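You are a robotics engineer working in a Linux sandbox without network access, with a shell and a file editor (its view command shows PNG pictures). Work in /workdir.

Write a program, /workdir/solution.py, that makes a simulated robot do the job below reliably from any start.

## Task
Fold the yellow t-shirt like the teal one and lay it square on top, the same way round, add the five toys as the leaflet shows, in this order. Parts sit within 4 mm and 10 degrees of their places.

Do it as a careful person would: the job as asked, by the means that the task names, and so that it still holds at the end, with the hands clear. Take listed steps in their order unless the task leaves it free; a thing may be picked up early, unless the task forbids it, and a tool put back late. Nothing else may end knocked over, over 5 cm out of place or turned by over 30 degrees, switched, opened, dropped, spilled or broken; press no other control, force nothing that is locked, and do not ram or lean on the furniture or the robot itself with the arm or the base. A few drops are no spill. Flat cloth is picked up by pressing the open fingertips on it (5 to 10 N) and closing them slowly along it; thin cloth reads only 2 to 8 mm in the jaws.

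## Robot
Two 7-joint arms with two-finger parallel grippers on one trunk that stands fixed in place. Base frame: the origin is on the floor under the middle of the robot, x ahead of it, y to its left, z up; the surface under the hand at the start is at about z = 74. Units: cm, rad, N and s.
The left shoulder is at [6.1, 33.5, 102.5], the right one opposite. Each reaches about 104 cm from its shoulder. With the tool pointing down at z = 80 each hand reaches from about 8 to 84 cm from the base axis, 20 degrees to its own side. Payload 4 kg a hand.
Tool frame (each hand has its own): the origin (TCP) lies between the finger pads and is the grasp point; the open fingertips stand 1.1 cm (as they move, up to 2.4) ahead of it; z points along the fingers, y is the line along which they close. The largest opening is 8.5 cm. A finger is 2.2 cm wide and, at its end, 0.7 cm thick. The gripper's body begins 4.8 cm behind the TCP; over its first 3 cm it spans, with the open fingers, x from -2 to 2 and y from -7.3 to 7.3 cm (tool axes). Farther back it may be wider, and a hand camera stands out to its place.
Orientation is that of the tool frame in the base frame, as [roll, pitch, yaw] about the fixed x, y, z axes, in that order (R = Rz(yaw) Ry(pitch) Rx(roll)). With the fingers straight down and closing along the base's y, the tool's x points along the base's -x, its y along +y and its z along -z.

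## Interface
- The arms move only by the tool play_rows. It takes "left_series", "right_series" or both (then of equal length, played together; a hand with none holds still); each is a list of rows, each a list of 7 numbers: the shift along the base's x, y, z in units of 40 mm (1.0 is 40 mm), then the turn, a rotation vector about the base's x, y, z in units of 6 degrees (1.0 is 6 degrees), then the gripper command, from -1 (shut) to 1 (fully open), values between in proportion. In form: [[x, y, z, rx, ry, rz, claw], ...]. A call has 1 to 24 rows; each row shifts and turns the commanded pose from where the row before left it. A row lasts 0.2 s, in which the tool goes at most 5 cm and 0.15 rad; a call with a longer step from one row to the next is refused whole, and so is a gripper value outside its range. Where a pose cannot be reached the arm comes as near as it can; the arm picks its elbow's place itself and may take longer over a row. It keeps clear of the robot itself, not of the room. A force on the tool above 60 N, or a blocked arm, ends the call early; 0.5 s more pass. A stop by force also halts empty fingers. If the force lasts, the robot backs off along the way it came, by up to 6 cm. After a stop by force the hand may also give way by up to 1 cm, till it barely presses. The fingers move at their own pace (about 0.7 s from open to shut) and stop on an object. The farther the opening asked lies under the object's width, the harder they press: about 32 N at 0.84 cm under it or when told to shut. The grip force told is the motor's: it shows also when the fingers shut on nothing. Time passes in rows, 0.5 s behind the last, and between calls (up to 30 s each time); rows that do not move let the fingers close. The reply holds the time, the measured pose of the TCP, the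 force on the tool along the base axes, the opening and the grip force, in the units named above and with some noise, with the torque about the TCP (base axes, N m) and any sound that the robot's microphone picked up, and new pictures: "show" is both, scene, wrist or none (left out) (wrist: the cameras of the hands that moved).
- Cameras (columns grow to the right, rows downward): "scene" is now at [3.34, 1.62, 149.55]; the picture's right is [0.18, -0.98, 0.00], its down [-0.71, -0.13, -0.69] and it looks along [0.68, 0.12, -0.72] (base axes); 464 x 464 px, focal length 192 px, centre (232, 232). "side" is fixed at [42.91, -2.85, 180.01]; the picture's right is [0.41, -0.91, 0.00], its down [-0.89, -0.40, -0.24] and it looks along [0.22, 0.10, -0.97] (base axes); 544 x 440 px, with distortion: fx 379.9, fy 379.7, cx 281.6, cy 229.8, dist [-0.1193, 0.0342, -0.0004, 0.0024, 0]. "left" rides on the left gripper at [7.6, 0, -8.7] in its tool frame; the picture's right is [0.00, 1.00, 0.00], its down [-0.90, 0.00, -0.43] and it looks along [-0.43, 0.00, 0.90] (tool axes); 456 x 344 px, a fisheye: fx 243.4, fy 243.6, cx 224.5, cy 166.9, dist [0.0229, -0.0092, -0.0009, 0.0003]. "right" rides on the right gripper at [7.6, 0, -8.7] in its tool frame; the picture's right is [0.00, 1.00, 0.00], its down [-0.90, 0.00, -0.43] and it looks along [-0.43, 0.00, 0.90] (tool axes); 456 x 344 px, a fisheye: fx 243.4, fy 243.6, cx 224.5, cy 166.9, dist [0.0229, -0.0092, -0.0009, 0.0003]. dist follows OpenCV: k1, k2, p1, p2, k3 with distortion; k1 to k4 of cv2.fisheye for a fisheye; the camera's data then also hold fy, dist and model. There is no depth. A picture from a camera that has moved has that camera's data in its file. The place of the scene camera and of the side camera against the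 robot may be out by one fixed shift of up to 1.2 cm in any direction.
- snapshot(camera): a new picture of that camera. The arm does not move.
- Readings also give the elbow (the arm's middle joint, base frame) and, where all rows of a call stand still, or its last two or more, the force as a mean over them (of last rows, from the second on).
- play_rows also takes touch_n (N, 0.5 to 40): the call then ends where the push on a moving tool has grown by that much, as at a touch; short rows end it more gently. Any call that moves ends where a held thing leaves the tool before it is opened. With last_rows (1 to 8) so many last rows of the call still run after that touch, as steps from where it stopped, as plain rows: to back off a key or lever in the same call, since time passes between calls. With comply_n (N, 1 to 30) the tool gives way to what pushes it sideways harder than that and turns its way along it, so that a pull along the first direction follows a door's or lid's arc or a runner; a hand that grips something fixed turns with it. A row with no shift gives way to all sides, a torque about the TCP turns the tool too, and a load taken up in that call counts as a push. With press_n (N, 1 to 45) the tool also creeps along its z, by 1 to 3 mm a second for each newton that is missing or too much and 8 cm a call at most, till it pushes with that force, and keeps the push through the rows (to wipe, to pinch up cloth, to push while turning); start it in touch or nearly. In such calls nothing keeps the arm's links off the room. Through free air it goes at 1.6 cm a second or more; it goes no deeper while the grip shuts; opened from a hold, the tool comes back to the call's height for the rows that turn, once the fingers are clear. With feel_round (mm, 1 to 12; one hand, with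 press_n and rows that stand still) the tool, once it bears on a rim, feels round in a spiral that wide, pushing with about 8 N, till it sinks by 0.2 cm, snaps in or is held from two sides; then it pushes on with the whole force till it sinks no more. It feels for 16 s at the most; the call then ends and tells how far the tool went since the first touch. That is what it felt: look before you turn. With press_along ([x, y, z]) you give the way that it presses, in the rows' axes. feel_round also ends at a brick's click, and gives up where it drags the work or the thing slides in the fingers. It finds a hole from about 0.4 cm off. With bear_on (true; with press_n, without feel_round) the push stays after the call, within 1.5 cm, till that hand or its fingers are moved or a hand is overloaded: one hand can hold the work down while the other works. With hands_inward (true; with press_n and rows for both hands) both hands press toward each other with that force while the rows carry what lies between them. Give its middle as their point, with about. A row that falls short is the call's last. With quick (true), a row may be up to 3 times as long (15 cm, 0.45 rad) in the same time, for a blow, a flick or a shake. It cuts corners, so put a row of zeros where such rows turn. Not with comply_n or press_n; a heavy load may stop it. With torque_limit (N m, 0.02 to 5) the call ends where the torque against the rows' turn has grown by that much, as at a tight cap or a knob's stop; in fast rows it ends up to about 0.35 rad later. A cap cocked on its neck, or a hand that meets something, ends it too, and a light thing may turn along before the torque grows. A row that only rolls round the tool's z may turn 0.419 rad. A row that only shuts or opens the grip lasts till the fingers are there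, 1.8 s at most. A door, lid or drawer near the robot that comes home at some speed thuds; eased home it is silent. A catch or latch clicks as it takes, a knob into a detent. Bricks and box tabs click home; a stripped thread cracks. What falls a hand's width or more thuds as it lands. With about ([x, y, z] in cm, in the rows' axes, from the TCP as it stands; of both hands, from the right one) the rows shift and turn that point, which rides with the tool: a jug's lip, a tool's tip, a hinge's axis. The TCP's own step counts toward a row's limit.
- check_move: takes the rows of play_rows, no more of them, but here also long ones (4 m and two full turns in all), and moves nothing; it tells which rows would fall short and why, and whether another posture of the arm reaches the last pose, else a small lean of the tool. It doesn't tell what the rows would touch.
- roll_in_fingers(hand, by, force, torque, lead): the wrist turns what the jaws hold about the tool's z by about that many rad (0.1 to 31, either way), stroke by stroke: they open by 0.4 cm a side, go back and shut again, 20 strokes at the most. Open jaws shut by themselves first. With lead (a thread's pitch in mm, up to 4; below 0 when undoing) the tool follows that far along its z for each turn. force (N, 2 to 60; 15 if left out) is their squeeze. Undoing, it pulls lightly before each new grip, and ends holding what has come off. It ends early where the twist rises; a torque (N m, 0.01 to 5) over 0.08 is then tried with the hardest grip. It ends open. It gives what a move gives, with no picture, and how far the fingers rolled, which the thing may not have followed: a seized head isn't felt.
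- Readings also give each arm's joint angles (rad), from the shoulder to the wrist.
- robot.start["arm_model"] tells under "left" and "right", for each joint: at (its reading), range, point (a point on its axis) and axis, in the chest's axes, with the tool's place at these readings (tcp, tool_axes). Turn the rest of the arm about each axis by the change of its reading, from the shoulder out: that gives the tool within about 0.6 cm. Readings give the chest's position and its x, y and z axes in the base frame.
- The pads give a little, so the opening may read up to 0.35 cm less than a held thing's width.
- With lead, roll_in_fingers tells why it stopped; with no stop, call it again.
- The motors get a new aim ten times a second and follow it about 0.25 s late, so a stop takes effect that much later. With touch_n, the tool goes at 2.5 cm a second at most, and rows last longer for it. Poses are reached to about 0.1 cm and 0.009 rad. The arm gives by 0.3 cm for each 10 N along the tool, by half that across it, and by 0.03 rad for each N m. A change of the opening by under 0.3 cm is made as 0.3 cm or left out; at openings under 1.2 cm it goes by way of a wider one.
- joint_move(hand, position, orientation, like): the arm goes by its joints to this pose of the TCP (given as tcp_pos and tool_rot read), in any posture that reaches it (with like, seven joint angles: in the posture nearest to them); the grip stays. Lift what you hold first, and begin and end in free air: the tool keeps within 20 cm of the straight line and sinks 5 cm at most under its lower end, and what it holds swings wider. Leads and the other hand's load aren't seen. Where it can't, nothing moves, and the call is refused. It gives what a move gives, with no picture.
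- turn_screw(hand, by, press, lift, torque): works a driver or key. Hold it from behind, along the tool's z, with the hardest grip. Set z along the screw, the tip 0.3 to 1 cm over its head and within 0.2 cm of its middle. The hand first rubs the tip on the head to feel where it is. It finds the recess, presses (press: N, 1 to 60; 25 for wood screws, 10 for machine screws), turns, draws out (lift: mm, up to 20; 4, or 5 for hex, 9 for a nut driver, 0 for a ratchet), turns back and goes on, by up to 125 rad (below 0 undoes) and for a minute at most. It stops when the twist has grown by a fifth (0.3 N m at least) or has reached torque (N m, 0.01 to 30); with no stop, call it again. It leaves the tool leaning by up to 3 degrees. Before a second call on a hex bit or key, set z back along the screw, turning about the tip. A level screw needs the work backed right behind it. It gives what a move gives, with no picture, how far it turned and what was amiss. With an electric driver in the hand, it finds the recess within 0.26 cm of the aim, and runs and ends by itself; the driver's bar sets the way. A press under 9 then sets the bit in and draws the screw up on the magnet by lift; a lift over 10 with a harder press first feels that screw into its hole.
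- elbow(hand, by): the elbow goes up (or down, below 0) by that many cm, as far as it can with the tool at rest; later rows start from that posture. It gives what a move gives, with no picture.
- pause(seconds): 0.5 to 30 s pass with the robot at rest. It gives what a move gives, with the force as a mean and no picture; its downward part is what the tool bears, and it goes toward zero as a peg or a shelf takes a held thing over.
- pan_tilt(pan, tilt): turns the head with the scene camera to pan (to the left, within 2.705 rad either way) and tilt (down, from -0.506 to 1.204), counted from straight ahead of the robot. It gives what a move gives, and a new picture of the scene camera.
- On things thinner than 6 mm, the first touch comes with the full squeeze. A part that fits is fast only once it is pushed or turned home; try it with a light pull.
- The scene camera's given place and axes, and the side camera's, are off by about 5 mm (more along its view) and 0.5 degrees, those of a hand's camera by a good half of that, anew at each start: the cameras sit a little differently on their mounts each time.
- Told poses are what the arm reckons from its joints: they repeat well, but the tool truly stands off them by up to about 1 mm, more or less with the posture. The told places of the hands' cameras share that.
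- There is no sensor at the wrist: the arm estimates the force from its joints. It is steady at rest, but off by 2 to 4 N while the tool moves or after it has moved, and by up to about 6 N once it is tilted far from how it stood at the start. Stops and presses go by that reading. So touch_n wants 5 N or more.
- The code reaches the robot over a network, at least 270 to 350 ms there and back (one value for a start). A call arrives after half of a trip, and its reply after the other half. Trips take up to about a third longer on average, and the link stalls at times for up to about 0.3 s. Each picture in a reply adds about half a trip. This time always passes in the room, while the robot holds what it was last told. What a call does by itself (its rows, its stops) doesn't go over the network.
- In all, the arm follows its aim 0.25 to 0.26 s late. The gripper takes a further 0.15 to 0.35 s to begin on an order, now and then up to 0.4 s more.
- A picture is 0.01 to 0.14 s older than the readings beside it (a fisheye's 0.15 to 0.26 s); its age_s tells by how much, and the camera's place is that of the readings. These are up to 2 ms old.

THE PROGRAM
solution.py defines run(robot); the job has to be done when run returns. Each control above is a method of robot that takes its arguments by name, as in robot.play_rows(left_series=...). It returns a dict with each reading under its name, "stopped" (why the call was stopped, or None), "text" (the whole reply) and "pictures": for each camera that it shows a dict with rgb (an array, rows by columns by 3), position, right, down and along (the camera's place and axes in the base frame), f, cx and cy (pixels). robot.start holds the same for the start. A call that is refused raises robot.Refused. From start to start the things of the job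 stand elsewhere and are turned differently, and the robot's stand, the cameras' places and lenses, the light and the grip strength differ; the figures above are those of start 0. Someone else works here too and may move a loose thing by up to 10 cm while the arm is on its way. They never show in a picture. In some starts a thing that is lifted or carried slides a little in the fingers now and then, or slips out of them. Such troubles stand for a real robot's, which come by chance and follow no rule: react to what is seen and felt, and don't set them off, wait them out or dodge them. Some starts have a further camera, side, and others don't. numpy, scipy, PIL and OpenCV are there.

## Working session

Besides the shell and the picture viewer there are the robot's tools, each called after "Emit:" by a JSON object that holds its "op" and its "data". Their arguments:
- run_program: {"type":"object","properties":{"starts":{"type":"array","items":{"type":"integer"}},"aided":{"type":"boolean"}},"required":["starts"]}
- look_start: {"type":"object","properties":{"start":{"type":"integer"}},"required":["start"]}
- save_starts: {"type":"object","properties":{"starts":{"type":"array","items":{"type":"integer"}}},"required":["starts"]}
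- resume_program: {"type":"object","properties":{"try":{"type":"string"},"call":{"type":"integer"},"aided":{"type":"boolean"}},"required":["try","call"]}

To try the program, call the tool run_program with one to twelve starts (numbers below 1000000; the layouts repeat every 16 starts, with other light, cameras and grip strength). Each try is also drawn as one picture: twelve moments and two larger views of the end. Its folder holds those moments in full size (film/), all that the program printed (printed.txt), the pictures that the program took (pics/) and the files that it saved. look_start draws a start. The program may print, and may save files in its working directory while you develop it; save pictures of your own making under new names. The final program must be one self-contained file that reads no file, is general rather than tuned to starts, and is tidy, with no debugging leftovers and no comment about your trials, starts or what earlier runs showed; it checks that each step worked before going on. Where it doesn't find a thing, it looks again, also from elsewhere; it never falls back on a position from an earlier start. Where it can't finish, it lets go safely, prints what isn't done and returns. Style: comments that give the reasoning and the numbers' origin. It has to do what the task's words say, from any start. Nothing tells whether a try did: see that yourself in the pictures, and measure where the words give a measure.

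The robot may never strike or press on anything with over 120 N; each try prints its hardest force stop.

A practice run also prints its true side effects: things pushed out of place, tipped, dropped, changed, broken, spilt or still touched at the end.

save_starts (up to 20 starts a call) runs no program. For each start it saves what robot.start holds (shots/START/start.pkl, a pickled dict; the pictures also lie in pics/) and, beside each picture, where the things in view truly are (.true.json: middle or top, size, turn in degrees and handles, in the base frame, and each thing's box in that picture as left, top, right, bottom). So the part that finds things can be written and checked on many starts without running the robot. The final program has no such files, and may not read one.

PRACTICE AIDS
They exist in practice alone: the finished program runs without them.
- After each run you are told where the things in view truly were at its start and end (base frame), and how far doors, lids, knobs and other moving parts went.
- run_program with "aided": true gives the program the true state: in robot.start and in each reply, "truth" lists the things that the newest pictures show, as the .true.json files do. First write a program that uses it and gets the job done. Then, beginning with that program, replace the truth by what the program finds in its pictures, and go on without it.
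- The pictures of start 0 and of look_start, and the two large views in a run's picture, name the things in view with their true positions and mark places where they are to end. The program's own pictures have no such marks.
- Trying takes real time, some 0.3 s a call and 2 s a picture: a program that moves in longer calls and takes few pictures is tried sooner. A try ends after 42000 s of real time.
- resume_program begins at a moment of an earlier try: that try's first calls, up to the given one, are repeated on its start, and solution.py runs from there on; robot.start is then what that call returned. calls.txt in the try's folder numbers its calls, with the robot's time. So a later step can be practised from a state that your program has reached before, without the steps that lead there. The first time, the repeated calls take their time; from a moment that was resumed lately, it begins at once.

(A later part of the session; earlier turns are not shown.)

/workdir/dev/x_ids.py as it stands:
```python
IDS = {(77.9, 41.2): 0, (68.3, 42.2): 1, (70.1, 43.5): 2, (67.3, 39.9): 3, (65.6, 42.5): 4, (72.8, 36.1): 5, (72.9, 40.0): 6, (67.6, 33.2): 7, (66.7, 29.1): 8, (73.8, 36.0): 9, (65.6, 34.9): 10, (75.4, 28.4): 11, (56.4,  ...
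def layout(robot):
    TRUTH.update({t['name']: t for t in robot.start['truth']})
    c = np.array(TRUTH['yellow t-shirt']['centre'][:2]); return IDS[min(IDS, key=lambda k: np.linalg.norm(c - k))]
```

View /workdir/view/r1.png

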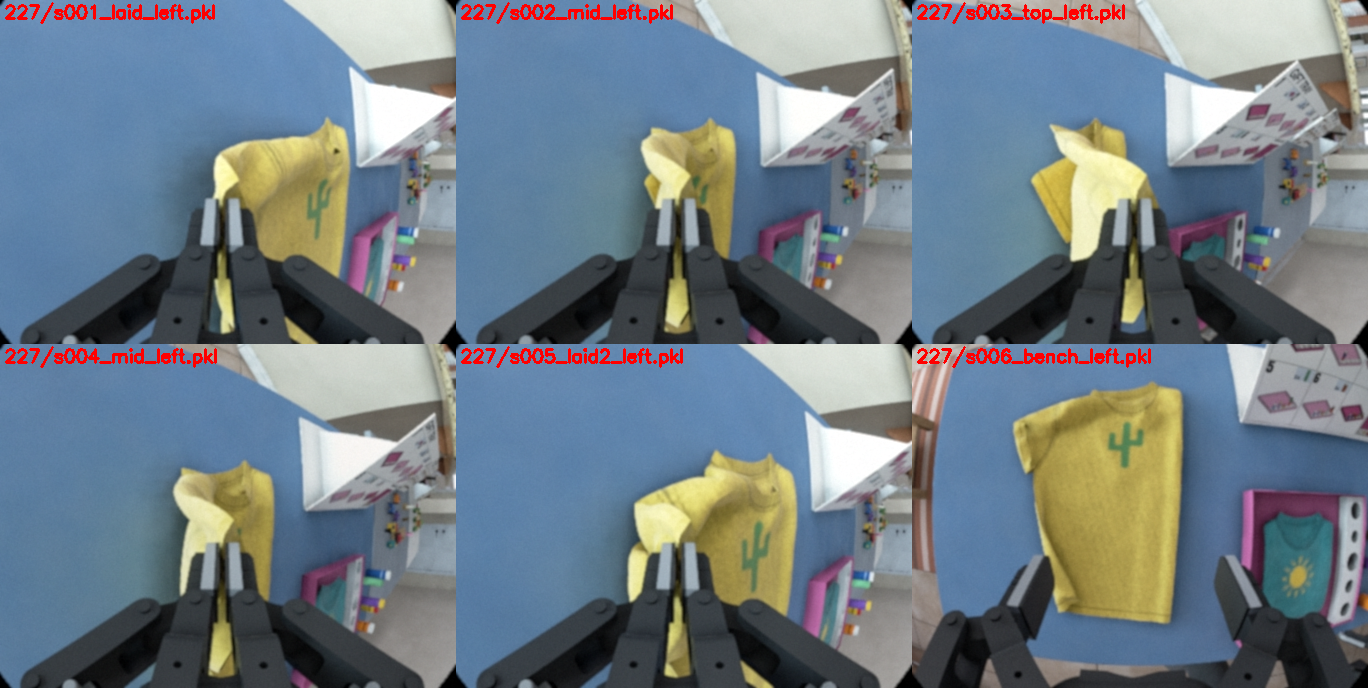

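```bash
cd /workdir && wc -l dev/src/*.py && cat dev/src/a_base.py
```

```text
  290 dev/src/a_base.py
  102 dev/src/b_seecloth.py
  288 dev/src/c_fold.py
  187 dev/src/d_seetoys.py
  348 dev/src/e_toys.py
   31 dev/src/f_run.py
   14 dev/src/z_dev.py
 1260 total
"""Fold the yellow t-shirt onto the teal one in the gift tray, then seat the five toys in the tray's block.

Lengths are cm and angles degrees, in the base frame. Sizes of things were measured on the things themselves;
where they lie is always taken from pictures.
"""
from collections import namedtuple
from itertools import product

import cv2
import numpy as np
from scipy import ndimage, optimize
from scipy.spatial.transform import Rotation

TABLE = 74.0
UP = np.array([0.0, 0.0, 1.0])
HANDS = ('left', 'right')


class Failed(Exception):
    """A step did not work and cannot be made good."""


# ---------------------------------------------------------------- geometry

def turned(axis, degrees):
    return Rotation.from_euler(axis, degrees, degrees=True).as_matrix()


def tool(heading, lean):
    """Fingers down, hand camera on the side of the heading, fingertips leaning towards the heading."""
    return turned('z', heading) @ turned('y', -lean) @ np.diag([1.0, -1.0, -1.0])


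def unit(vector):
    return vector / (np.linalg.norm(vector, axis=-1, keepdims=True) + 1e-9)


class Frame:
    """Axes on the table top: u along the yaw, v to the left of it, h up."""

    def __init__(self, origin, yaw=0.0):
        self.origin = np.array([origin[0], origin[1], TABLE])
        self.yaw = float(yaw)
        self.axes = turned('z', yaw)

    def __call__(self, u, v, h=0.0):
        return self.origin + np.stack(np.broadcast_arrays(u, v, h), axis=-1) @ self.axes.T

    def local(self, point):
        return (np.asarray(point) - self.origin) @ self.axes


# ---------------------------------------------------------------- cameras

class Picture:
    """A picture with the model of the camera that took it."""

    def __init__(self, data):
        self.rgb = np.float32(data['rgb']) / 255
        self.hsv = cv2.cvtColor(cv2.GaussianBlur(self.rgb, (0, 0), 0.7), cv2.COLOR_RGB2HSV)
        self.axes = np.array([data['right'], data['down'], data['along']], float).T
        self.position = np.array(data['position'], float)
        self.focal = np.array([data['f'], data.get('fy', data['f'])])
        self.centre = np.array([data['cx'], data['cy']]) - 0.5      # array indices count from a pixel's middle
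        self.fisheye = data['dist'] if data.get('model') == 'fisheye' else None

    def bent(self, angle):
        """Distance from the picture's centre, in focal lengths, of a ray at this angle to the optical axis."""
        if self.fisheye is None:
            return np.tan(np.minimum(angle, 1.5))
        return angle * (1 + sum(k * np.minimum(angle, 1.4) ** (2 * i + 2) for i, k in enumerate(self.fisheye)))

    def project(self, points):
        seen = (np.asarray(points) - self.position) @ self.axes
        across = np.linalg.norm(seen[..., :2], axis=-1, keepdims=True) + 1e-9
        return self.centre + self.focal * seen[..., :2] / across * self.bent(np.arctan2(across, seen[..., 2:]))

    def meet(self, pixel, z):
        """Where the ray of a pixel meets the level z."""
        offset = (np.asarray(pixel, float) - self.centre) / self.focal
        angles = np.linspace(0, 1.4, 200)
        angle = np.interp(np.linalg.norm(offset), self.bent(angles), angles)
        ray = self.axes @ np.append(unit(offset) * np.sin(angle), np.cos(angle))
        return self.position + ray * (z - self.position[2]) / min(ray[2], -0.05)

    def colour(self, name):
        """Per pixel, from 0 to 1: how surely it has this colour."""
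        hue, spread, least, most, darkest = COLOURS[name]
        h, s, v = cv2.split(self.hsv)
        if name == 'blue':      # the bottle has the table's hue, but a third more saturation or over
            least *= np.median(np.append(s[self.colour('table') > 0.5], 0.4))
        off = np.abs((h - hue + 180) % 360 - 180)
        ramps = ((spread - off) / 6, (s - least) / 0.1, (most - s) / 0.1, (v - darkest) / 0.08)
        return np.clip(np.min(ramps, axis=0) + 0.5, 0, 1)


# Hue, its spread, least and most saturation, least brightness. Light changes brightness a lot but hue by under
# 10 degrees, so the bounds lie midway between neighbouring colours.
COLOURS = {
    'yellow': (52, 14, 0.30, 2.0, 0.15),
    'orange': (26, 12, 0.55, 2.0, 0.15),
    'red': (358, 12, 0.58, 2.0, 0.20),
    'pink': (326, 21, 0.30, 2.0, 0.08),
    'purple': (264, 22, 0.30, 2.0, 0.12),
    'blue': (213, 16, 1.33, 2.0, 0.15),
    'table': (214, 22, 0.27, 0.68, 0.10),
    'teal': (180, 17, 0.30, 2.0, 0.15),
    'green': (122, 38, 0.22, 2.0, 0.20),
    'white': (0, 360, -1.0, 0.24, 0.40),
}


def sample(image, pixels):
    """The image between its pixels; 0 outside it."""
    pixels = np.float32(pixels)
    flat = pixels.reshape(-1, pixels.shape[-2], 2)
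    values = cv2.remap(image, flat[..., 0], flat[..., 1], cv2.INTER_LINEAR)
    return values.reshape(pixels.shape[:-1] + image.shape[2:])


class Plan:
    """A view from straight above of a level piece of a frame: rows run along u, columns along v."""

    def __init__(self, frame, u_range, v_range, h, cell):
        self.frame, self.cell = frame, cell
        self.u, self.v = np.arange(*u_range, cell), np.arange(*v_range, cell)
        self.points = frame(self.u[:, None], self.v[None, :], h)

    def of(self, picture, image):
        return sample(image, picture.project(self.points))

    def evidence(self, pictures, pro, contra):
        """From +1 (shows a colour of pro) to -1 (one of contra); 0 where hidden by something else or out of view."""
        total = sum(self.of(p, sum(map(p.colour, pro)) - sum(map(p.colour, contra))) for p in pictures)
        return np.clip(total, -1, 1)

    def fit(self, evidence, outline, yaws):
        """The frame in which an outline covers the most evidence, and the mean evidence under it (1 at best)."""
        size = int(np.linalg.norm(outline, axis=1).max() / self.cell) + 2

        def stencil(yaw):
            corners = outline @ turned('z', yaw)[:2, :2].T / self.cell + size
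            mask = np.zeros((2 * size + 1, 2 * size + 1), np.float32)
            return cv2.fillPoly(mask, [np.int32(corners[:, ::-1] * 16)], 1.0, shift=4)

        def best_place(yaw):
            score = cv2.filter2D(evidence, -1, stencil(yaw), borderType=cv2.BORDER_CONSTANT)
            return score.max(), *np.unravel_index(score.argmax(), score.shape), yaw

        inside = np.argwhere(stencil(0) > 0) - size
        smooth = cv2.GaussianBlur(evidence, (0, 0), 1.0)

        def mean_under(pose, image=smooth):
            cells = inside @ turned('z', pose[2])[:2, :2].T + pose[:2]
            return ndimage.map_coordinates(image, cells.T, order=1).mean()

        start = np.array(max(map(best_place, yaws))[1:], float)
        simplex = np.vstack([start, start + np.eye(3)])
        row, column, yaw = pose = optimize.minimize(lambda pose: -mean_under(pose), start, method='Nelder-Mead',
                                                    options={'initial_simplex': simplex, 'xatol': 0.05}).x
        origin = self.frame(self.u[0] + row * self.cell, self.v[0] + column * self.cell)
        return Frame(origin, self.frame.yaw + yaw), mean_under(pose, evidence)


def mirrored(left_half):
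    """A closed outline from the (u, v) corners of its left half."""
    half = np.array(left_half, float)
    return np.vstack([half, half[::-1] * [1, -1]])


def largest_patch(mask):
    labels, count = ndimage.label(mask)
    if count == 0:
        return mask
    return ndimage.binary_fill_holes(labels == 1 + np.bincount(labels.ravel())[1:].argmax())


# ---------------------------------------------------------------- arms

Goal = namedtuple('Goal', 'at turn gap', defaults=(None, None, None))      # place, orientation, opening; None keeps it

OPEN = 8.5
SHOULDERS = {'left': np.array([6.1, 33.5, 102.5]), 'right': np.array([6.1, -33.5, 102.5])}
WRIST = np.array([0, 0, -31.0])         # in the tool frame, from the arm model
WRIST_REACH = 71.0                      # the stretched arm spans 73.5
WRIST_NEAREST = 26.5                    # the elbow's end stop keeps the wrist 24 from the shoulder
POSTURE = {'left': [0.1, 0.5, 0.0, 1.5, 0.0, 0.8, -0.1], 'right': [-0.3, 0.5, -0.7, 1.8, 0.1, 0.5, 0.2]}   # elbows up
CAMERA = np.array([7.6, 0, -8.7])
CAMERA_AXIS = unit(np.array([-0.43, 0, 0.90]))
TCP = np.zeros(3)
FINGERTIP = np.array([-1.1, 0, 2.4])    # the corner of the shut fingers that a leaning tool holds cloth with


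def wrist_distance(hand, at, turn, point=FINGERTIP):
    return np.linalg.norm(at + turn @ (WRIST - point) - SHOULDERS[hand])


def least_lean(hand, at, heading, lean, point=FINGERTIP):
    """Leaning brings the wrist nearer to the shoulder: the least lean, from this one on, that reaches the place."""
    for lean in range(int(lean), 80):
        if wrist_distance(hand, at, tool(heading, lean), point) < WRIST_REACH:
            break
    return lean


class Arms:
    """Moves in straight legs. A leg is a dict of a Goal per hand, which places self.point of that tool."""

    def __init__(self, robot):
        self.robot, self.now = robot, robot.start
        self.point = FINGERTIP
        self.gap = {hand: self.opening(hand) for hand in HANDS}

    def turn(self, hand):
        return Rotation.from_euler('xyz', self.now[hand + '_tool_rot']).as_matrix()

    def at(self, hand):
        return np.array(self.now[hand + '_tcp_pos']) + self.turn(hand) @ self.point

    def opening(self, hand):
        return self.now[hand + '_opening']

    def rows(self, legs, step, swing):
        """The rows of play_rows for each hand that moves, and where each hand ends."""
        hands = [hand for hand in HANDS if any(hand in leg for leg in legs)]
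        here = {hand: Goal(self.at(hand), self.turn(hand), self.gap[hand]) for hand in hands}
        rows = {hand: [] for hand in hands}
        for leg in legs:
            there = {hand: Goal(*(old if new is None else new for old, new in zip(here[hand], leg.get(hand, Goal()))))
                     for hand in hands}
            spin = {hand: Rotation.from_matrix(there[hand].turn @ here[hand].turn.T).as_rotvec() for hand in hands}
            count = int(np.ceil(max(leg.get('rows', 1),
                                    *(np.linalg.norm(there[hand].at - here[hand].at) / step for hand in hands),
                                    *(np.linalg.norm(spin[hand]) / swing for hand in hands))))
            for hand in hands:
                a, b, parts = here[hand], there[hand], np.linspace(0, 1, count + 1)
                tcp = [a.at + (b.at - a.at) * f - Rotation.from_rotvec(spin[hand] * f).apply(a.turn @ self.point)
                       for f in parts]
                for shift, f in zip(np.diff(tcp, axis=0), parts[1:]):
                    claw = np.clip((a.gap + (b.gap - a.gap) * f) / 4.26 - 1, -1, 1)
                    rows[hand].append([*map(float, shift / 4), *map(float, np.degrees(spin[hand]) / count / 6), float(claw)])
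            here = there
        return rows, here

    def can(self, *legs):
        rows, _ = self.rows(legs, step=15, swing=0.6)
        return 'every row is in reach' in self.robot.check_move(**{h + '_series': r for h, r in rows.items()})['text']

    def attempt(self, *legs, step=3.5, **options):
        """Plays the legs, step cm a row at most. True if no call was stopped and the hands arrived."""
        rows, ends = self.rows(legs, step, swing=0.13)
        for first in range(0, max(map(len, rows.values())), 24):
            series = {hand + '_series': rows[hand][first:first + 24] for hand in rows}
            self.now = self.robot.play_rows(**series, show='none', **options)
            joints(self.now, series)  # DEV
            self.gap.update({hand: (series[hand + '_series'][-1][6] + 1) * 4.26 for hand in rows})
            if self.now['stopped']:
                log('  stopped', self.now['stopped'])  # DEV
                return False
        # A press leaves the commanded pose up to 1 cm under the true one, hence the wide margin.
        return all(np.linalg.norm(self.at(hand) - ends[hand].at) < 1.6
                   and Rotation.from_matrix(self.turn(hand) @ ends[hand].turn.T).magnitude() < 0.1 for hand in rows)

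    def move(self, *legs, **options):
        if not self.attempt(*legs, **options):
            log('  short', [l for l in self.now['text'].split('\n') if 'row' in l], [{h: np.round(g.at, 1) for h, g in l.items() if h != 'rows' and g.at is not None} for l in legs])  # DEV
            raise Failed(f"a move fell short ({self.now['stopped'] or 'out of reach'})")

    def swing(self, hand, goal):
        """By the joints, which also brings the arm back into its easy posture; straight if that finds no way."""
        try:
            self.now = self.robot.joint_move(hand=hand, position=(goal.at - goal.turn @ self.point).tolist(), like=POSTURE[hand],
                                             orientation=Rotation.from_matrix(goal.turn).as_euler('xyz').tolist())
            joints(self.now, {hand + '_series': []})  # DEV
        except self.robot.Refused:
            log('  swing refused')  # DEV
            self.move({hand: goal})

    def viewpoint(self, hand, target, distance, heading=0.0, lean=25):
        """The hand's camera aimed at a target. At a lean of 25 it looks straight down; open fingers hide least."""
        sight = CAMERA + distance * CAMERA_AXIS
        turn = tool(heading, least_lean(hand, target, heading, lean, sight))
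        return Goal(target + turn @ (self.point - sight), turn, OPEN)

    def picture(self, camera, tag=''):  # DEV
        reply = self.robot.snapshot(camera=camera)  # DEV
        keep({**reply, 'now': self.now}, camera, tag)  # DEV
        return Picture(reply['pictures'][camera])  # DEV
    #FINAL def picture(self, camera):
    #FINAL     return Picture(self.robot.snapshot(camera=camera)['pictures'][camera])
```

```bash
cd /workdir && cat dev/src/c_fold.py
```

```text
# ---------------------------------------------------------------- folding

# The shirt lies on its front but must end front up. Three lifts with both hands do that:
#   flip:  take it by its right side and lay it over to the left; it comes to lie front up on its own left flap;
#   tuck:  take it on the other fold line, let that flap hang and lay the shirt down on it;
#   drape: take the strip by its middle, so that it hangs folded, and lay it on the pile.
# The first two are done on the "bench": a frame on the table left of the tray, with the hem near u = 0.

STRIP = 16.4            # its width; narrower than the pile, as it spreads by up to 3 when doubled
FOLD_LINE = 8.9         # from the neck's middle; the fold comes out 0.7 inside the pinch
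TAUT = 42.5             # from hem to neck when the shirt is pulled just straight
ONE_SHEET, TWO_SHEETS, FOUR_SHEETS = 0.12, 0.26, 0.55      # least readings of the jaws; one sheet reads 0.19
TRIES = 4
Grip = namedtuple('Grip', 'goal gap least aside')       # aside: the shift to fresh cloth if it reads under least


def pinch(arms, grips, seen):
    """Pinches the cloth with a Grip per hand. False, with open hands above it, if it had moved or was not caught."""
    def above(h):
        return {hand: Goal(grip.goal.at + h * UP, grip.goal.turn, grip.gap) for hand, grip in grips.items()}

    def pressed(gaps, rows):
        # Rows that only change the grip wait for the fingers; a trace of a shift keeps them to their 0.2 s.
        # The full 10 N that cloth allows are needed to gather the lower sheets too.
        arms.attempt({**{hand: Goal(arms.at(hand) - 0.06 * UP, None, gap) for hand, gap in gaps.items()}, 'rows': rows},
                     {**{hand: Goal(arms.at(hand) - 0.04 * UP) for hand in gaps}, 'rows': 2},
                     press_n=10, press_along=[0, 0, -1])

    def gather(gaps):
        pressed(gaps, 1)
        pressed(dict.fromkeys(gaps, 0), 8)
        info(arms, 'shut')  # DEV

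    def lift(hands):
        # The press has left the commanded pose under the true one, so this comes out short.
        arms.attempt({hand: Goal(arms.at(hand) + 2.5 * UP) for hand in hands}, step=0.7)

    # One hand after the other: where the right arm has to pass under the left one, the left must be there first.
    for hand in HANDS:
        arms.move({hand: above(10)[hand]})
    arms.move(above(4))
    if has_moved(seen, [arms.picture(hand, 'hover') for hand in HANDS]):
        arms.move(above(10))
        return False
    arms.move(above(0.5), step=2)
    wide = {hand: grip.gap for hand, grip in grips.items()}
    gather(wide)
    # A pinch that missed a sheet would pull the sheets apart. Opening on the table spreads its ridge again.
    thin = {hand: grip.gap for hand, grip in grips.items() if arms.opening(hand) < grip.least}
    if thin:
        pressed(thin, 5)
        lift(thin)
        arms.move(*({hand: Goal(above(h)[hand].at + grips[hand].aside, None, thin[hand] + 0.5) for hand in thin}
                    for h in (2.5, 0.5)), step=2)
        gather(dict.fromkeys(thin))
    caught = min(map(arms.opening, HANDS)) >= ONE_SHEET
    if not caught:
        pressed(wide, 5)
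    lift(HANDS)
    if not caught:
        arms.move(above(10), step=2)
    return caught


def let_go(arms, way, gap=3.0):
    """Opens a little and draws the fingers off along the cloth, which spreads the pinched ridge again."""
    ends = {hand: arms.at(hand) for hand in HANDS}
    info(arms, 'laid')  # DEV
    arms.move({**{hand: Goal(gap=gap) for hand in HANDS}, 'rows': 2},
              {**{hand: Goal(ends[hand] + way) for hand in HANDS}, 'rows': 3},
              {hand: Goal(ends[hand] + way + 7 * UP) for hand in HANDS})


def look_at_bench(arms, bench, middle):
    """A picture from the left hand, 42 cm over a point of the bench, with the right hand out of its view."""
    arms.move({'right': Goal(bench(2, -16, 20), tool(70, 50))})
    arms.move({'left': arms.viewpoint('left', bench(*middle), 42)})
    return arms.picture('left', 'bench')


def left_goal(at, heading, lean=20):
    """The left hand works at the far end of the shirt, where it may have to lean more to reach."""
    return Goal(at, tool(heading, least_lean('left', at, heading, lean)))


def flip(arms, shirt, bench):
    """Lays the flat shirt front up on the bench, with the first flap folded under it."""
    for _ in range(TRIES):
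        picture = look_at_bench(arms, bench, bench.local(shirt(21, 0))[:2])
        shirt, fit = find_flat_shirt([picture], shirt)
        log('flat', shirt.origin, shirt.yaw, fit)  # DEV
        if fit < 0.6:
            continue
        # Sleeve and hem corner, each far enough inside for both open fingertips to land on cloth. So near
        # to a seam, the upper sheet brings the lower one along.
        grips = {'left': Grip(left_goal(shirt(33, -22.3), shirt.yaw), 4.0, ONE_SHEET, shirt.axes @ [-1.5, 0.5, 0]),
                 'right': Grip(Goal(shirt(3.3, -15.3), tool(shirt.yaw + 90, 50)), 4.5, ONE_SHEET, shirt.axes @ [0.3, 0.8, 0])}
        if pinch(arms, grips, cloth_points(picture)):
            break
    else:
        raise Failed('the flat shirt could not be picked up')

    sleeve, hem = arms.at('left'), arms.at('right')
    # The hands come 0.7 nearer to each other: a taut line between them would leave a ridge across the shirt.
    sleeve_u, hem_u = shirt.local(sleeve)[0] - 0.7, shirt.local(hem)[0]

    def both(hem_vh, sleeve_vh, lean, heading):
        return {'left': left_goal(bench(sleeve_u, *sleeve_vh), bench.yaw, lean),
                'right': Goal(bench(hem_u, *hem_vh), tool(bench.yaw + heading, 55))}

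    # Drawn to the right and up, the shirt hangs with just its left flap on the table. The sleeve's pinch is 7
    # farther from the fold than the hem's, so its way is that much higher and longer.
    arms.move({'left': Goal(sleeve + [0, -3, 8]), 'right': Goal(hem + [0, -2, 4])},
              both((-9.8, 22.7), (-9.8, 29.7), 40, 80), step=2.5)
    end = both((20.3, 1.5), (26.8, 5), 20, 75)
    # The left hand rolls over with the sleeve; kept upright, it would leave the sleeve's end curled.
    rolled = turned('x', -40) @ left_goal(end['left'].at + [0, 20, -8], 0, 25).turn
    end['left'] = end['left']._replace(turn=rolled)
    arms.move(both((0.6, 20.7), (0.6, 27.7), 40, 80), both((17.3, 5), (18.3, 11), 30, 75), end, step=2.5)
    let_go(arms, bench.axes @ [0, 2.5, 0.5])


# (v, h) of the collar hand and of the hem hand from where the second fold is to lie: up and over to the right,
# till the flap hangs clear but the first fold stays down, then back low, so that the flap trails under.
TUCK_WAY = [((-1.5, 9), (-2.5, 6)), ((-6, 17.3), (-9, 12.3)), ((-17.1, 18.3), (-22, 14.8)), ((-19.5, 14.3), (-21.5, 12.3)),
            ((-12, 10.5), (-12.5, 9)), ((-5, 5.5), (-6, 4.5)), ((0, 1.5), (-0.35, 1.5))]
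HEM_LEAN = 48       # keeps the right arm low enough to pass under the left one


def tuck_legs(line, length, heading):
    """The way of both hands, this length apart. line: origin at the collar hand's end, u along the fold."""
    legs = []
    for collar, hem in TUCK_WAY:
        span = np.sqrt(length ** 2 - np.sum(np.subtract(collar, hem) ** 2))
        legs.append({'left': left_goal(line(0, *collar), line.yaw),
                     'right': Goal(line(-span, *hem), tool(line.yaw + heading, HEM_LEAN))})
    return legs


def tuck(arms, bench):
    """Folds the second flap under, which leaves a strip with the collar in its middle."""
    for _ in range(TRIES):
        picture = look_at_bench(arms, bench, (19, 10))
        shape = Outline(picture, bench, (-10, 52), (-10, 42), 0.7)
        neck_u, neck_v = shape.neck
        # The shirt may lie askew, so at the hem the second fold goes by the first one.
        first = shape.side(shape.right, 3, 36)
        fold_v, hem_v = neck_v + FOLD_LINE, first(2) + STRIP
        hem_u = np.interp(hem_v, shape.v, shape.near)
        log('flipped', shape.front_up, shape.neck, hem_u, hem_v - fold_v, shape.side(shape.right, 3, 36)([2, 38]))  # DEV
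        if not shape.front_up or not 35 < neck_u - hem_u < 47:
            raise Failed('the shirt did not come to lie front up')
        shoulder_u = neck_u - 2.3       # 1.8 inside the shoulder's edge on the fold line
        collar_u = min(shoulder_u, np.interp(fold_v, shape.v, shape.far) - 1.2)
        collar, hem = bench(collar_u, fold_v), bench(hem_u + 3, hem_v)
        # Pulled taut, the fold comes out straight. It is laid level with the first fold, or the strip would be skew,
        # and 2.5 short of where it was, as the fingers draw it out again when they leave.
        slack = np.clip(TAUT - (neck_u - hem_u), 0, 5)
        slope = (fold_v - hem_v) / (collar_u - hem_u - 3)
        ends = np.interp(first(2) + 2, shape.v, shape.near), np.interp(first(38) + 2, shape.v, shape.far)
        shift = np.clip(np.mean(ends) - slope * STRIP + TAUT / 2 - 1.8 - shoulder_u, -2.5, 2.5)
        line = Frame(bench(collar_u + shift, fold_v - 2.5), bench.yaw + np.degrees(slope))
        # Jaws that close across the fold line pinch a ridge along it, so the least heading in reach is best.
        for heading in range(15, 76, 10):
            places = {'left': left_goal(collar, bench.yaw), 'right': Goal(hem, tool(bench.yaw + heading, HEM_LEAN))}
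            higher = {hand: goal._replace(at=goal.at + 10 * UP) for hand, goal in places.items()}
            legs = tuck_legs(line, np.linalg.norm(collar - hem) + slack, heading)
            if arms.can(higher, places, *legs[1:4], legs[-1]):
                break
        log('heading', heading, 'slack', slack, 'shift', shift)  # DEV
        grips = {'left': Grip(places['left'], 4.0, ONE_SHEET, bench.axes @ [-1.5, 0, 0]),
                 'right': Grip(places['right'], 4.7, TWO_SHEETS, bench.axes @ [2.5, 0, 0])}
        if pinch(arms, grips, cloth_points(picture)):
            break
    else:
        raise Failed('the half-folded shirt could not be picked up')
    legs = tuck_legs(line, np.linalg.norm(arms.at('left') - arms.at('right')) + slack, heading)
    arms.move(*legs[:3], step=2.5)
    arms.move(*legs[3:], step=2)
    let_go(arms, bench.axes @ [0, 3, 0.5])


def look_at_pile(arms, pile):
    """The exact frame of the teal shirt, by the right hand's camera."""
    for shift in ((0, 0), (-4, 4), (4, -4)):
        arms.swing('right', arms.viewpoint('right', pile(*shift, PILE_TOP), 34, heading=20, lean=28))
        arms.move({'right': Goal(gap=OPEN), 'rows': 2})
        found, fit = find_pile([arms.picture('right', 'pile')], pile)
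        log('pile', found.origin, found.yaw, fit); truth('folded teal t-shirt')  # DEV
        if fit > 0.55:
            return found
    raise Failed('the teal shirt is not to be seen')


INWARD = {'left': -90, 'right': 90}     # headings with which the hands face each other across the strip
STRIP_LEAN = 42                         # keeps the two hands' bodies and cameras apart


def drape(arms, bench, pile):
    """Lays the strip doubled on the pile, collar on top, and returns where the pile then was."""
    for _ in range(TRIES):
        picture = look_at_bench(arms, bench, (19, 7))
        shape = Outline(picture, bench, (-10, 52), (-12, 36), 0.9)
        neck_u = shape.neck[0]
        left, right = (shape.side(edge, neck_u - 33, neck_u - 5) for edge in (shape.left, shape.right))
        middle, fold_u = (left + right) / 2, neck_u - TAUT / 2
        strip = Frame(bench(fold_u, middle(fold_u)), bench.yaw + np.degrees(np.arctan(middle[1])))
        log('strip', shape.front_up, shape.neck, 'off', shape.neck[1] - middle(neck_u), 'yaw', strip.yaw, 'width', np.interp(neck_u - np.array([39, 33, 27, 22, 16, 10, 4]), shape.u, shape.left - shape.right))  # DEV
        pile = look_at_pile(arms, pile)
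        # A good quarter of the width inside each edge the strip hangs square, and the pinch still takes the flap under it.
        half = (left - right)(fold_u) / 2
        grips = {}
        for hand, v in (('left', half - 5.3), ('right', 4.7 - half)):
            heading = strip.yaw + INWARD[hand]
            goal = Goal(strip(0, v), tool(heading, least_lean(hand, strip(0, v), heading, STRIP_LEAN)))
            grips[hand] = Grip(goal, 5.5, FOUR_SHEETS, strip.axes @ [0, -np.sign(INWARD[hand]), 0])
        if pinch(arms, grips, cloth_points(picture)):
            break
    else:
        raise Failed('the folded strip could not be picked up by all its layers')
    # Drawn 1.2 apart, the cloth between the hands hangs without pleats.
    across = {hand: strip.local(arms.at(hand))[1] - 0.6 * np.sign(INWARD[hand]) for hand in HANDS}

    def both(frame, u, h, pitch):
        turn = frame.axes @ turned('y', -pitch)
        return {hand: Goal(frame(u, across[hand], h), turn @ tool(INWARD[hand], STRIP_LEAN)) for hand in HANDS}

    # At 28 the hanging ends, 22 long, pass over the tray's wall. They land on the pile's far edge, and the hands
    # then go down on an arc round that edge to the near one.
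    place = Frame(pile(0, 0.2), pile.yaw)       # the strip trails a little to the right as it comes down
    arms.move(both(strip, 0, 28, 45), step=2.5)
    arms.move(both(place, 12, 28, 45), step=2.5)
    # Pitched fingers lay the fold down level, but near the robot the elbow cannot bend enough for that.
    for pitch in range(40, -20, -5):
        if all(wrist_distance(hand, goal.at, goal.turn) > WRIST_NEAREST for hand, goal in both(place, -13, 7, pitch).items()):
            break
    arms.move(both(place, 11, 24, 45), both(place, -2.8, 9, pitch), both(place, -9, 4.6, pitch), step=2)
    let_go(arms, pile.axes @ [-3.5, 0, 2.4], gap=3.5)
    return pile


def check_packet(arms, pile):
    """Measures the folded shirt against the teal one and returns in what it is not neat. Leaves the left hand parked."""
    arms.move({'left': Goal(pile(-5, 36, 25), tool(-45, 30), OPEN), 'right': arms.viewpoint('right', pile(0, 0, 5), 30, lean=28)})
    shape = Outline(arms.picture('right', 'end'), pile, (-20, 20), (-18, 18), PACKET_EDGE)
    truth('yellow t-shirt', 'end')  # DEV
    sides = shape.far, shape.left, -shape.near, -shape.right
    beyond = np.array([side.max() for side in sides]) - np.tile(PILE_SIZE / 2, 2)
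    measures = {'an edge is off by': (np.abs(beyond).max(), 2.5),
                'its size is off by': (np.abs(beyond[:2] + beyond[2:]).max(), 2.5),
                'its collar is off the middle by': (abs(shape.neck[1]), 2.5),
                'a part sticks out by': (max(side.max() - np.percentile(side, 70) for side in sides), 1.5)}
    log('packet', shape.front_up, beyond, {k: round(float(v[0]), 2) for k, v in measures.items()})  # DEV
    if not shape.front_up or beyond.max() > 4:        # that far out it would lie on the block or the tray's wall
        raise Failed('it came down in disorder')
    return [f'{what} {value:.1f} cm' for what, (value, limit) in measures.items() if value > limit]


def locate(arms):
    """Where the shirt and the pile roughly are; brings both arms into the postures that they work in."""
    pictures = [Picture(arms.robot.start['pictures'][camera]) for camera in ('scene', *HANDS)]
    # Both wrists start near the end of their last joint's range, turned the other way round.
    arms.swing('left', Goal(np.array([60, 32, 103.0]), tool(0, 25)))
    arms.swing('right', Goal(np.array([48, -12, 102.0]), tool(20, 30)))
    # If the first pictures do not show both, the hands look at the table from further places.
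    for left, right in (((70, 38), (58, -8)), ((55, 50), (55, -28)), ((80, 25), (62, 5)), (None, None)):
        (shirt, shirt_fit), (pile, pile_fit) = find_flat_shirt(pictures), find_pile(pictures)
        log('locate', shirt.origin, shirt.yaw, shirt_fit, pile.origin, pile.yaw, pile_fit)  # DEV
        if shirt_fit > 0.7 and pile_fit > 0.45:
            return shirt, pile
        if left is None:
            raise Failed('the two shirts are not to be seen')
        arms.move({hand: arms.viewpoint(hand, np.array([*at, TABLE]), 45) for hand, at in zip(HANDS, (left, right))})
        pictures = [arms.picture(camera, 'search') for camera in ('scene', *HANDS)]


def fold(arms):
    """Folds the yellow shirt onto the pile and returns the pile's frame."""
    shirt, pile = locate(arms)
    pile = look_at_pile(arms, pile)
    # The bench lies 9 clear of the tray, and no nearer to the robot than the right elbow can bend for at the hem.
    bench = Frame((max(pile.origin[0] - 17, 46.5), pile.origin[1] + 21.5))
    log('bench', bench.origin)  # DEV
    flip(arms, shirt, bench)
    tuck(arms, bench)
    return drape(arms, bench, pile)
```

```bash
cd /workdir && cat dev/src/b_seecloth.py && cat dev/src/f_run.py && cat dev/src/z_dev.py && cat dev/build.py
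```

```text
# ---------------------------------------------------------------- seeing the shirts

# The flat yellow shirt from the middle of its hem: hem corner, armpit, sleeve's two corners, shoulder, neck.
SHIRT = mirrored([(0, 16.65), (26, 16.65), (24.8, 20.3), (34, 26), (40.5, 14), (43.6, 7), (45, 5.5), (43.7, 4), (43.3, 0)])
NECK = 43.3
# The teal shirt from its middle: fold, shoulder, neck. Its top lies 2.5 over the table.
PILE = mirrored([(-10.8, 8.2), (-10, 8.9), (8.6, 9.0), (9.7, 7), (10.8, 5.3), (9.9, 3.8), (9.5, 0)])
PILE_TOP = 2.5
PILE_SIZE = np.array([22.9, 18.9])
PACKET_EDGE = 4.5       # the height at which the folded shirt on top of it is widest
TRAY = mirrored([(-14.6, 15.8), (14.6, 15.8)])
TRAY_HEIGHT = 3.6
WORKSPACE = Frame((0, 0)), (25, 115), (-65, 85)


def find_flat_shirt(pictures, near=None):
    """The frame of the flat shirt (origin: middle of the hem, u to the neck) and how much of it is seen to fit."""
    middle = np.array([NECK / 2, 0])
    if near is None:
        plan = Plan(*WORKSPACE, 0.3, 1.0)
    else:
        plan = Plan(near, (-14, 60), (-40, 40), 0.3, 0.4)
    frame, fit = plan.fit(plan.evidence(pictures, ['yellow'], ['table']), SHIRT - middle, range(-32, 33, 4))
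    return Frame(frame(*-middle), frame.yaw), fit


def find_pile(pictures, near=None):
    """The frame of the teal shirt (origin: its middle, u to the neck) and how much of it is seen to fit."""
    if near is None:
        plan = Plan(*WORKSPACE, PILE_TOP - 0.5, 1.0)
    else:
        plan = Plan(near, (-26, 26), (-24, 24), PILE_TOP - 0.5, 0.25)
    pile, fit = plan.fit(plan.evidence(pictures, ['teal'], ['pink', 'table']), PILE, range(-32, 33, 4))
    if near is not None:
        # The soft outline tells the turn to 2 degrees only; where the tray agrees, its straight walls tell it better.
        plan = Plan(pile, (-22, 22), (-26, 20), TRAY_HEIGHT, 0.25)
        tray, _ = plan.fit(plan.evidence(pictures, ['pink', 'white', 'teal'], ['table']), TRAY, range(-4, 5, 2))
        if abs(tray.yaw - pile.yaw) < 4:
            pile = Frame(pile.origin, tray.yaw)
    return pile, fit


class Outline:
    """The outline of the yellow shirt, front up and neck along u, as seen at the height h in a piece of a frame."""

    def __init__(self, picture, frame, u_range, v_range, h):
        plan = Plan(frame, u_range, v_range, h, 0.2)
        mask = largest_patch(plan.of(picture, picture.colour('yellow')) > 0.5)
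        self.area = mask.sum() * plan.cell ** 2
        if self.area < 200:         # half of the finished packet
            raise Failed('the yellow shirt is not where it was laid')
        cactus = frame.local(plan.points[mask & (plan.of(picture, picture.colour('green')) > 0.5)])
        self.front_up = len(cactus) * plan.cell ** 2 > 5         # the print covers 10 to 19 square cm
        rows, columns = mask.any(axis=1), mask.any(axis=0)
        self.u, self.v = plan.u[rows], plan.v[columns]
        self.right = plan.v[mask.argmax(axis=1)][rows]
        self.left = plan.v[::-1][mask[:, ::-1].argmax(axis=1)][rows]
        self.near = plan.u[mask.argmax(axis=0)][columns]
        self.far = plan.u[::-1][mask[::-1].argmax(axis=0)][columns]
        self.neck = self.find_neck()
        # The neck lies 11 beyond the middle of the print. If it seems much nearer, a shoulder has flopped under.
        if self.front_up and self.neck[0] - cactus[:, 0].mean() < 9.3:
            self.neck = cactus.mean(axis=0)[:2] + [11.1, 0]

    def find_neck(self):
        """The middle of the neck: where the far edge has the shape of the collar with its two points."""
        across = np.linspace(-6.6, 6.6, 67)
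        collar = np.interp(np.abs(across), SHIRT[8::-1, 1][:5], SHIRT[8::-1, 0][:5]) - NECK

        def match(v):
            rest = np.interp(v + across, self.v, self.far, left=-50, right=-50) - collar
            slope, level = np.polyfit(across, rest, 1)
            return np.std(rest - slope * across) + 0.1 * abs(slope) + 0.05 * (self.far.max() - level), level, v

        return np.array(min(map(match, self.v))[1:])

    def side(self, edge, u_from, u_to):
        """A straight line v(u) through a stretch of the left or right edge."""
        part = (self.u > u_from) & (self.u < u_to)
        if part.sum() < 10:
            raise Failed('the yellow shirt is crumpled')
        return np.poly1d(np.polyfit(self.u[part], edge[part], 1))


def cloth_points(picture):
    """Points of the table, one per square cm, that lie at least 2 cm inside the yellow shirt."""
    plan = Plan(*WORKSPACE, 0.5, 1.0)
    return plan.points[ndimage.binary_erosion(largest_patch(plan.of(picture, picture.colour('yellow')) > 0.5), iterations=2)]


def has_moved(points, pictures):
    """Does bare table show where the shirt was?"""
    bare = np.zeros(len(points), bool)
    for picture in pictures:
        table, depth = picture.colour('table') > 0.5, picture.hsv[..., 1] * picture.hsv[..., 2]
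        # In bluish light the fingers take on the table's hue, but under half its depth of colour.
        table &= depth > 0.6 * np.percentile(np.append(depth[table], 0.2), 75)
        bare |= sample(np.float32(table), picture.project(points)) > 0.5
    log('  bare', int(bare.sum()), 'of', len(points))  # DEV
    return bare.sum() > 12


# ---------------------------------------------------------------- the job

def retire(arms):
    """Sets down by touch whatever the hands still hold, opens them and lifts them clear."""
    holding = [hand for hand in HANDS if arms.opening(hand) > arms.gap[hand] + 0.1]
    if holding:
        arms.attempt({hand: at_height(Goal(arms.at(hand)), TABLE + 2) for hand in holding}, step=0.5, touch_n=6)
    arms.attempt({**{hand: Goal(gap=min(arms.opening(hand) + 2, OPEN)) for hand in HANDS}, 'rows': 4},
                 {hand: over(Goal(arms.at(hand)), ABOVE + 5) for hand in HANDS}, step=2)


def run(robot):
    arms = Arms(robot)
    undone = 'the yellow shirt is not folded onto the teal one, and no toy is in'
    try:
        pile = fold(arms)
        flaws = check_packet(arms, pile)
        if flaws:
            print(f"Not done: the yellow shirt lies on the teal one, but not neatly ({'; '.join(flaws)}).")
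        else:
            print('The yellow shirt lies folded on the teal one.')
        undone = 'not all the toys are in'
        Packer(arms, pile).run()
        print('The five toys are in their holes.')
        info(arms, 'DONE')  # DEV
    except (Failed, robot.Refused) as reason:
        print(f'Not done: {undone} ({reason}).')
        info(arms, 'failed'); arms.picture('scene', 'failed')  # DEV
        retire(arms)
import pickle, time  # DEV
_T0 = time.time(); _N = [0]; TRUTH = {}  # DEV
def log(*a):  # DEV
    with open('log.txt', 'a') as f: print(*[np.round(x, 2) if isinstance(x, (float, np.ndarray, np.floating)) else x for x in a], file=f)  # DEV
def keep(reply, camera, tag):  # DEV
    _N[0] += 1; TRUTH.update({t['name']: t for t in reply.get('truth') or []})  # DEV
    pickle.dump({'pic': reply['pictures'][camera], 'truth': reply.get('truth'), 'reply': {k: ({a: b for a, b in v.items() if a not in ('pictures', 'truth')} if k == 'now' else v) for k, v in reply.items() if k != 'pictures'}}, open(f's{_N[0]:03d}_{tag}_{camera}.pkl', 'wb'))  # DEV
def info(arms, tag):  # DEV
    L = arms.now; log(tag, f"t={L['t']} real={time.time() - _T0:.0f}", *[x for h in HANDS for x in (h[0], np.round(arms.at(h), 1), L[h + '_opening'], L[h + '_grip_force'])])  # DEV
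def truth(name, tag=''):  # DEV
    if name in TRUTH: log('   TRUTH', tag, name, {k: v for k, v in TRUTH[name].items() if k not in ('name', 'box', 'corners', 'size')})  # DEV
def joints(L, series):  # DEV
    with open('joints.txt', 'a') as f: print(L['t'], len(list(series.values())[0]), *[x for h in HANDS if h + '_series' in series for x in (h[0], np.round(L[h + '_tcp_pos'], 1).tolist(), np.round(L[h + '_joint angles'], 2).tolist(), np.round(L[h + '_elbow']).tolist(), L[h + '_ft_force'])], L['stopped'] or '', file=f)  # DEV
def sabotage(*a): return False  # DEV
import sys, glob, re
# build.py final|dev out [extra files]
mode, out = sys.argv[1], sys.argv[2]
text = ''.join(open(f).read() for f in sorted(glob.glob('/workdir/dev/src/*.py')) + sys.argv[3:])
lines = []
for l in text.split('\n'):
    if mode == 'final':
        if l.endswith('# DEV'): continue
        l = l.replace('#FINAL ', '')
        l = re.sub(r"(\.picture\([^,()]+), f?'[^']*'\)", r'\1)', l)
        l = re.sub(r"self\.picture\('[a-z]*'\)", 'self.picture()', l)
    elif '#FINAL' in l: continue
    lines.append(l)
open(out, 'w').write('\n'.join(lines))
```

```bash
cd /workdir && cat dev/mk21.py && echo ------- && cat dev/x_21.py && echo ------- && cat dev/x_r1.py
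```

```text
import os
os.system('python3 /workdir/dev/build.py dev /workdir/solution.py /workdir/dev/x_ids.py /workdir/dev/x_21.py')
s=open('/workdir/solution.py').read()
def sub(a,b):
    global s; assert s.count(a)==1,a; s=s.replace(a,b)
sub("shirt.local(sleeve)[0] - 0.7, shirt.local(hem)[0]","shirt.local(sleeve)[0] - 0.7, shirt.local(hem)[0] + X['A']")
sub("""            heading = strip.yaw + INWARD[hand]
            goal = Goal(strip(0, v), tool(heading, least_lean(hand, strip(0, v), heading, STRIP_LEAN)))""",
"""            heading, at = strip.yaw + INWARD[hand] + X['C'], strip(-v * np.radians(X['C']), v)
            goal = Goal(at, tool(heading, least_lean(hand, at, heading, STRIP_LEAN)))""")
open('/workdir/solution.py','w').write(s)
-------
X = dict(A=0, B=0, C=0, D=0)
FOLDS = {0: (0, 0, -3, 8.6), 1: (1.5, 0, -3, 7.9), 2: (0, 1.2, -3, 7.9), 3: (1.5, 1.2, -3, 8.6), 5: (0, 0, -6, 7.9), 6: (1.5, 0, -6, 8.6), 7: (0, 1.2, -6, 8.6), 9: (1.5, 1.2, -6, 7.9),
         11: (1.5, 0, -3, 7.9), 13: (0, 0, -6, 8.6), 14: (1.5, 1.2, -6, 8.6), 15: (0, 1.2, -3, 7.9)}
def pat(arms, pile, depth):
    def both(v, h):
        leg = {}
        for hand, side in zip(HANDS, (1, -1)):
            at, heading = pile(5, side * v, h), pile.yaw + INWARD[hand]
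            leg[hand] = Goal(at, tool(heading, least_lean(hand, pile(5, side * 10, 3), heading, 25)), 4.0)
        return leg
    arms.move({'right': both(13, 14)['right']}); arms.move({'left': both(13, 14)['left']})
    arms.move(both(13, 4.5), step=2)
    arms.move(both(11.8, 4.0), both(depth + 2, 3.2), step=0.5); info(arms, 'pat'); log(arms.now['left_ft_force'], arms.now['right_ft_force'])
    arms.move(both(11.8, 4.0), both(13, 5), both(13, 14), step=1.5)
def run(robot):
    arms = Arms(robot); k = layout(robot); X.update(zip('ABCD', FOLDS[k])); log(k, X)
    TUCK_WAY[-1] = ((0, 1.5), (-0.35 + X['B'], 1.5))
    try:
        pile = fold(arms)
        print(X, check_packet(arms, pile))
        pat(arms, pile, X['D'])
        print(check_packet(arms, pile))
        info(arms, 'DONE')
    except (Failed, robot.Refused) as e:
        print('FAILED', e); info(arms, 'failed'); arms.picture('scene', 'failed')
-------
def run(robot):
    arms = Arms(robot); arms.gap = dict.fromkeys(HANDS, 0)
    L, R = arms.at('left'), arms.at('right'); bench = Frame((46.5, 19.75) if L[1] > 40 else (47.69, 3.75))
    sleeve_u, hem_u = bench.local(L)[0], bench.local(R)[0]
    end = {h: Goal(arms.at(h), arms.turn(h)) for h in HANDS}
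    def both(hem_vh, sleeve_vh, du=0):
        return {'left': Goal(bench(sleeve_u + du, *sleeve_vh)), 'right': Goal(bench(hem_u + du, *hem_vh))}
    arms.picture('left', 'laid')
    mid, top = both((18, 11), (24, 15)), both((13, 17), (17.5, 22.5))
    arms.move(mid, step=2.5); arms.picture('left', 'mid')
    arms.move(top, step=2.5); arms.picture('left', 'top')
    arms.move(mid, step=2.5); arms.picture('left', 'mid')
    arms.move(end, step=2.5)
    arms.picture('left', 'laid2')
    let_go(arms, bench.axes @ [0, 2.5, 0.5])
    look_at_bench(arms, bench, (19, 10))
```

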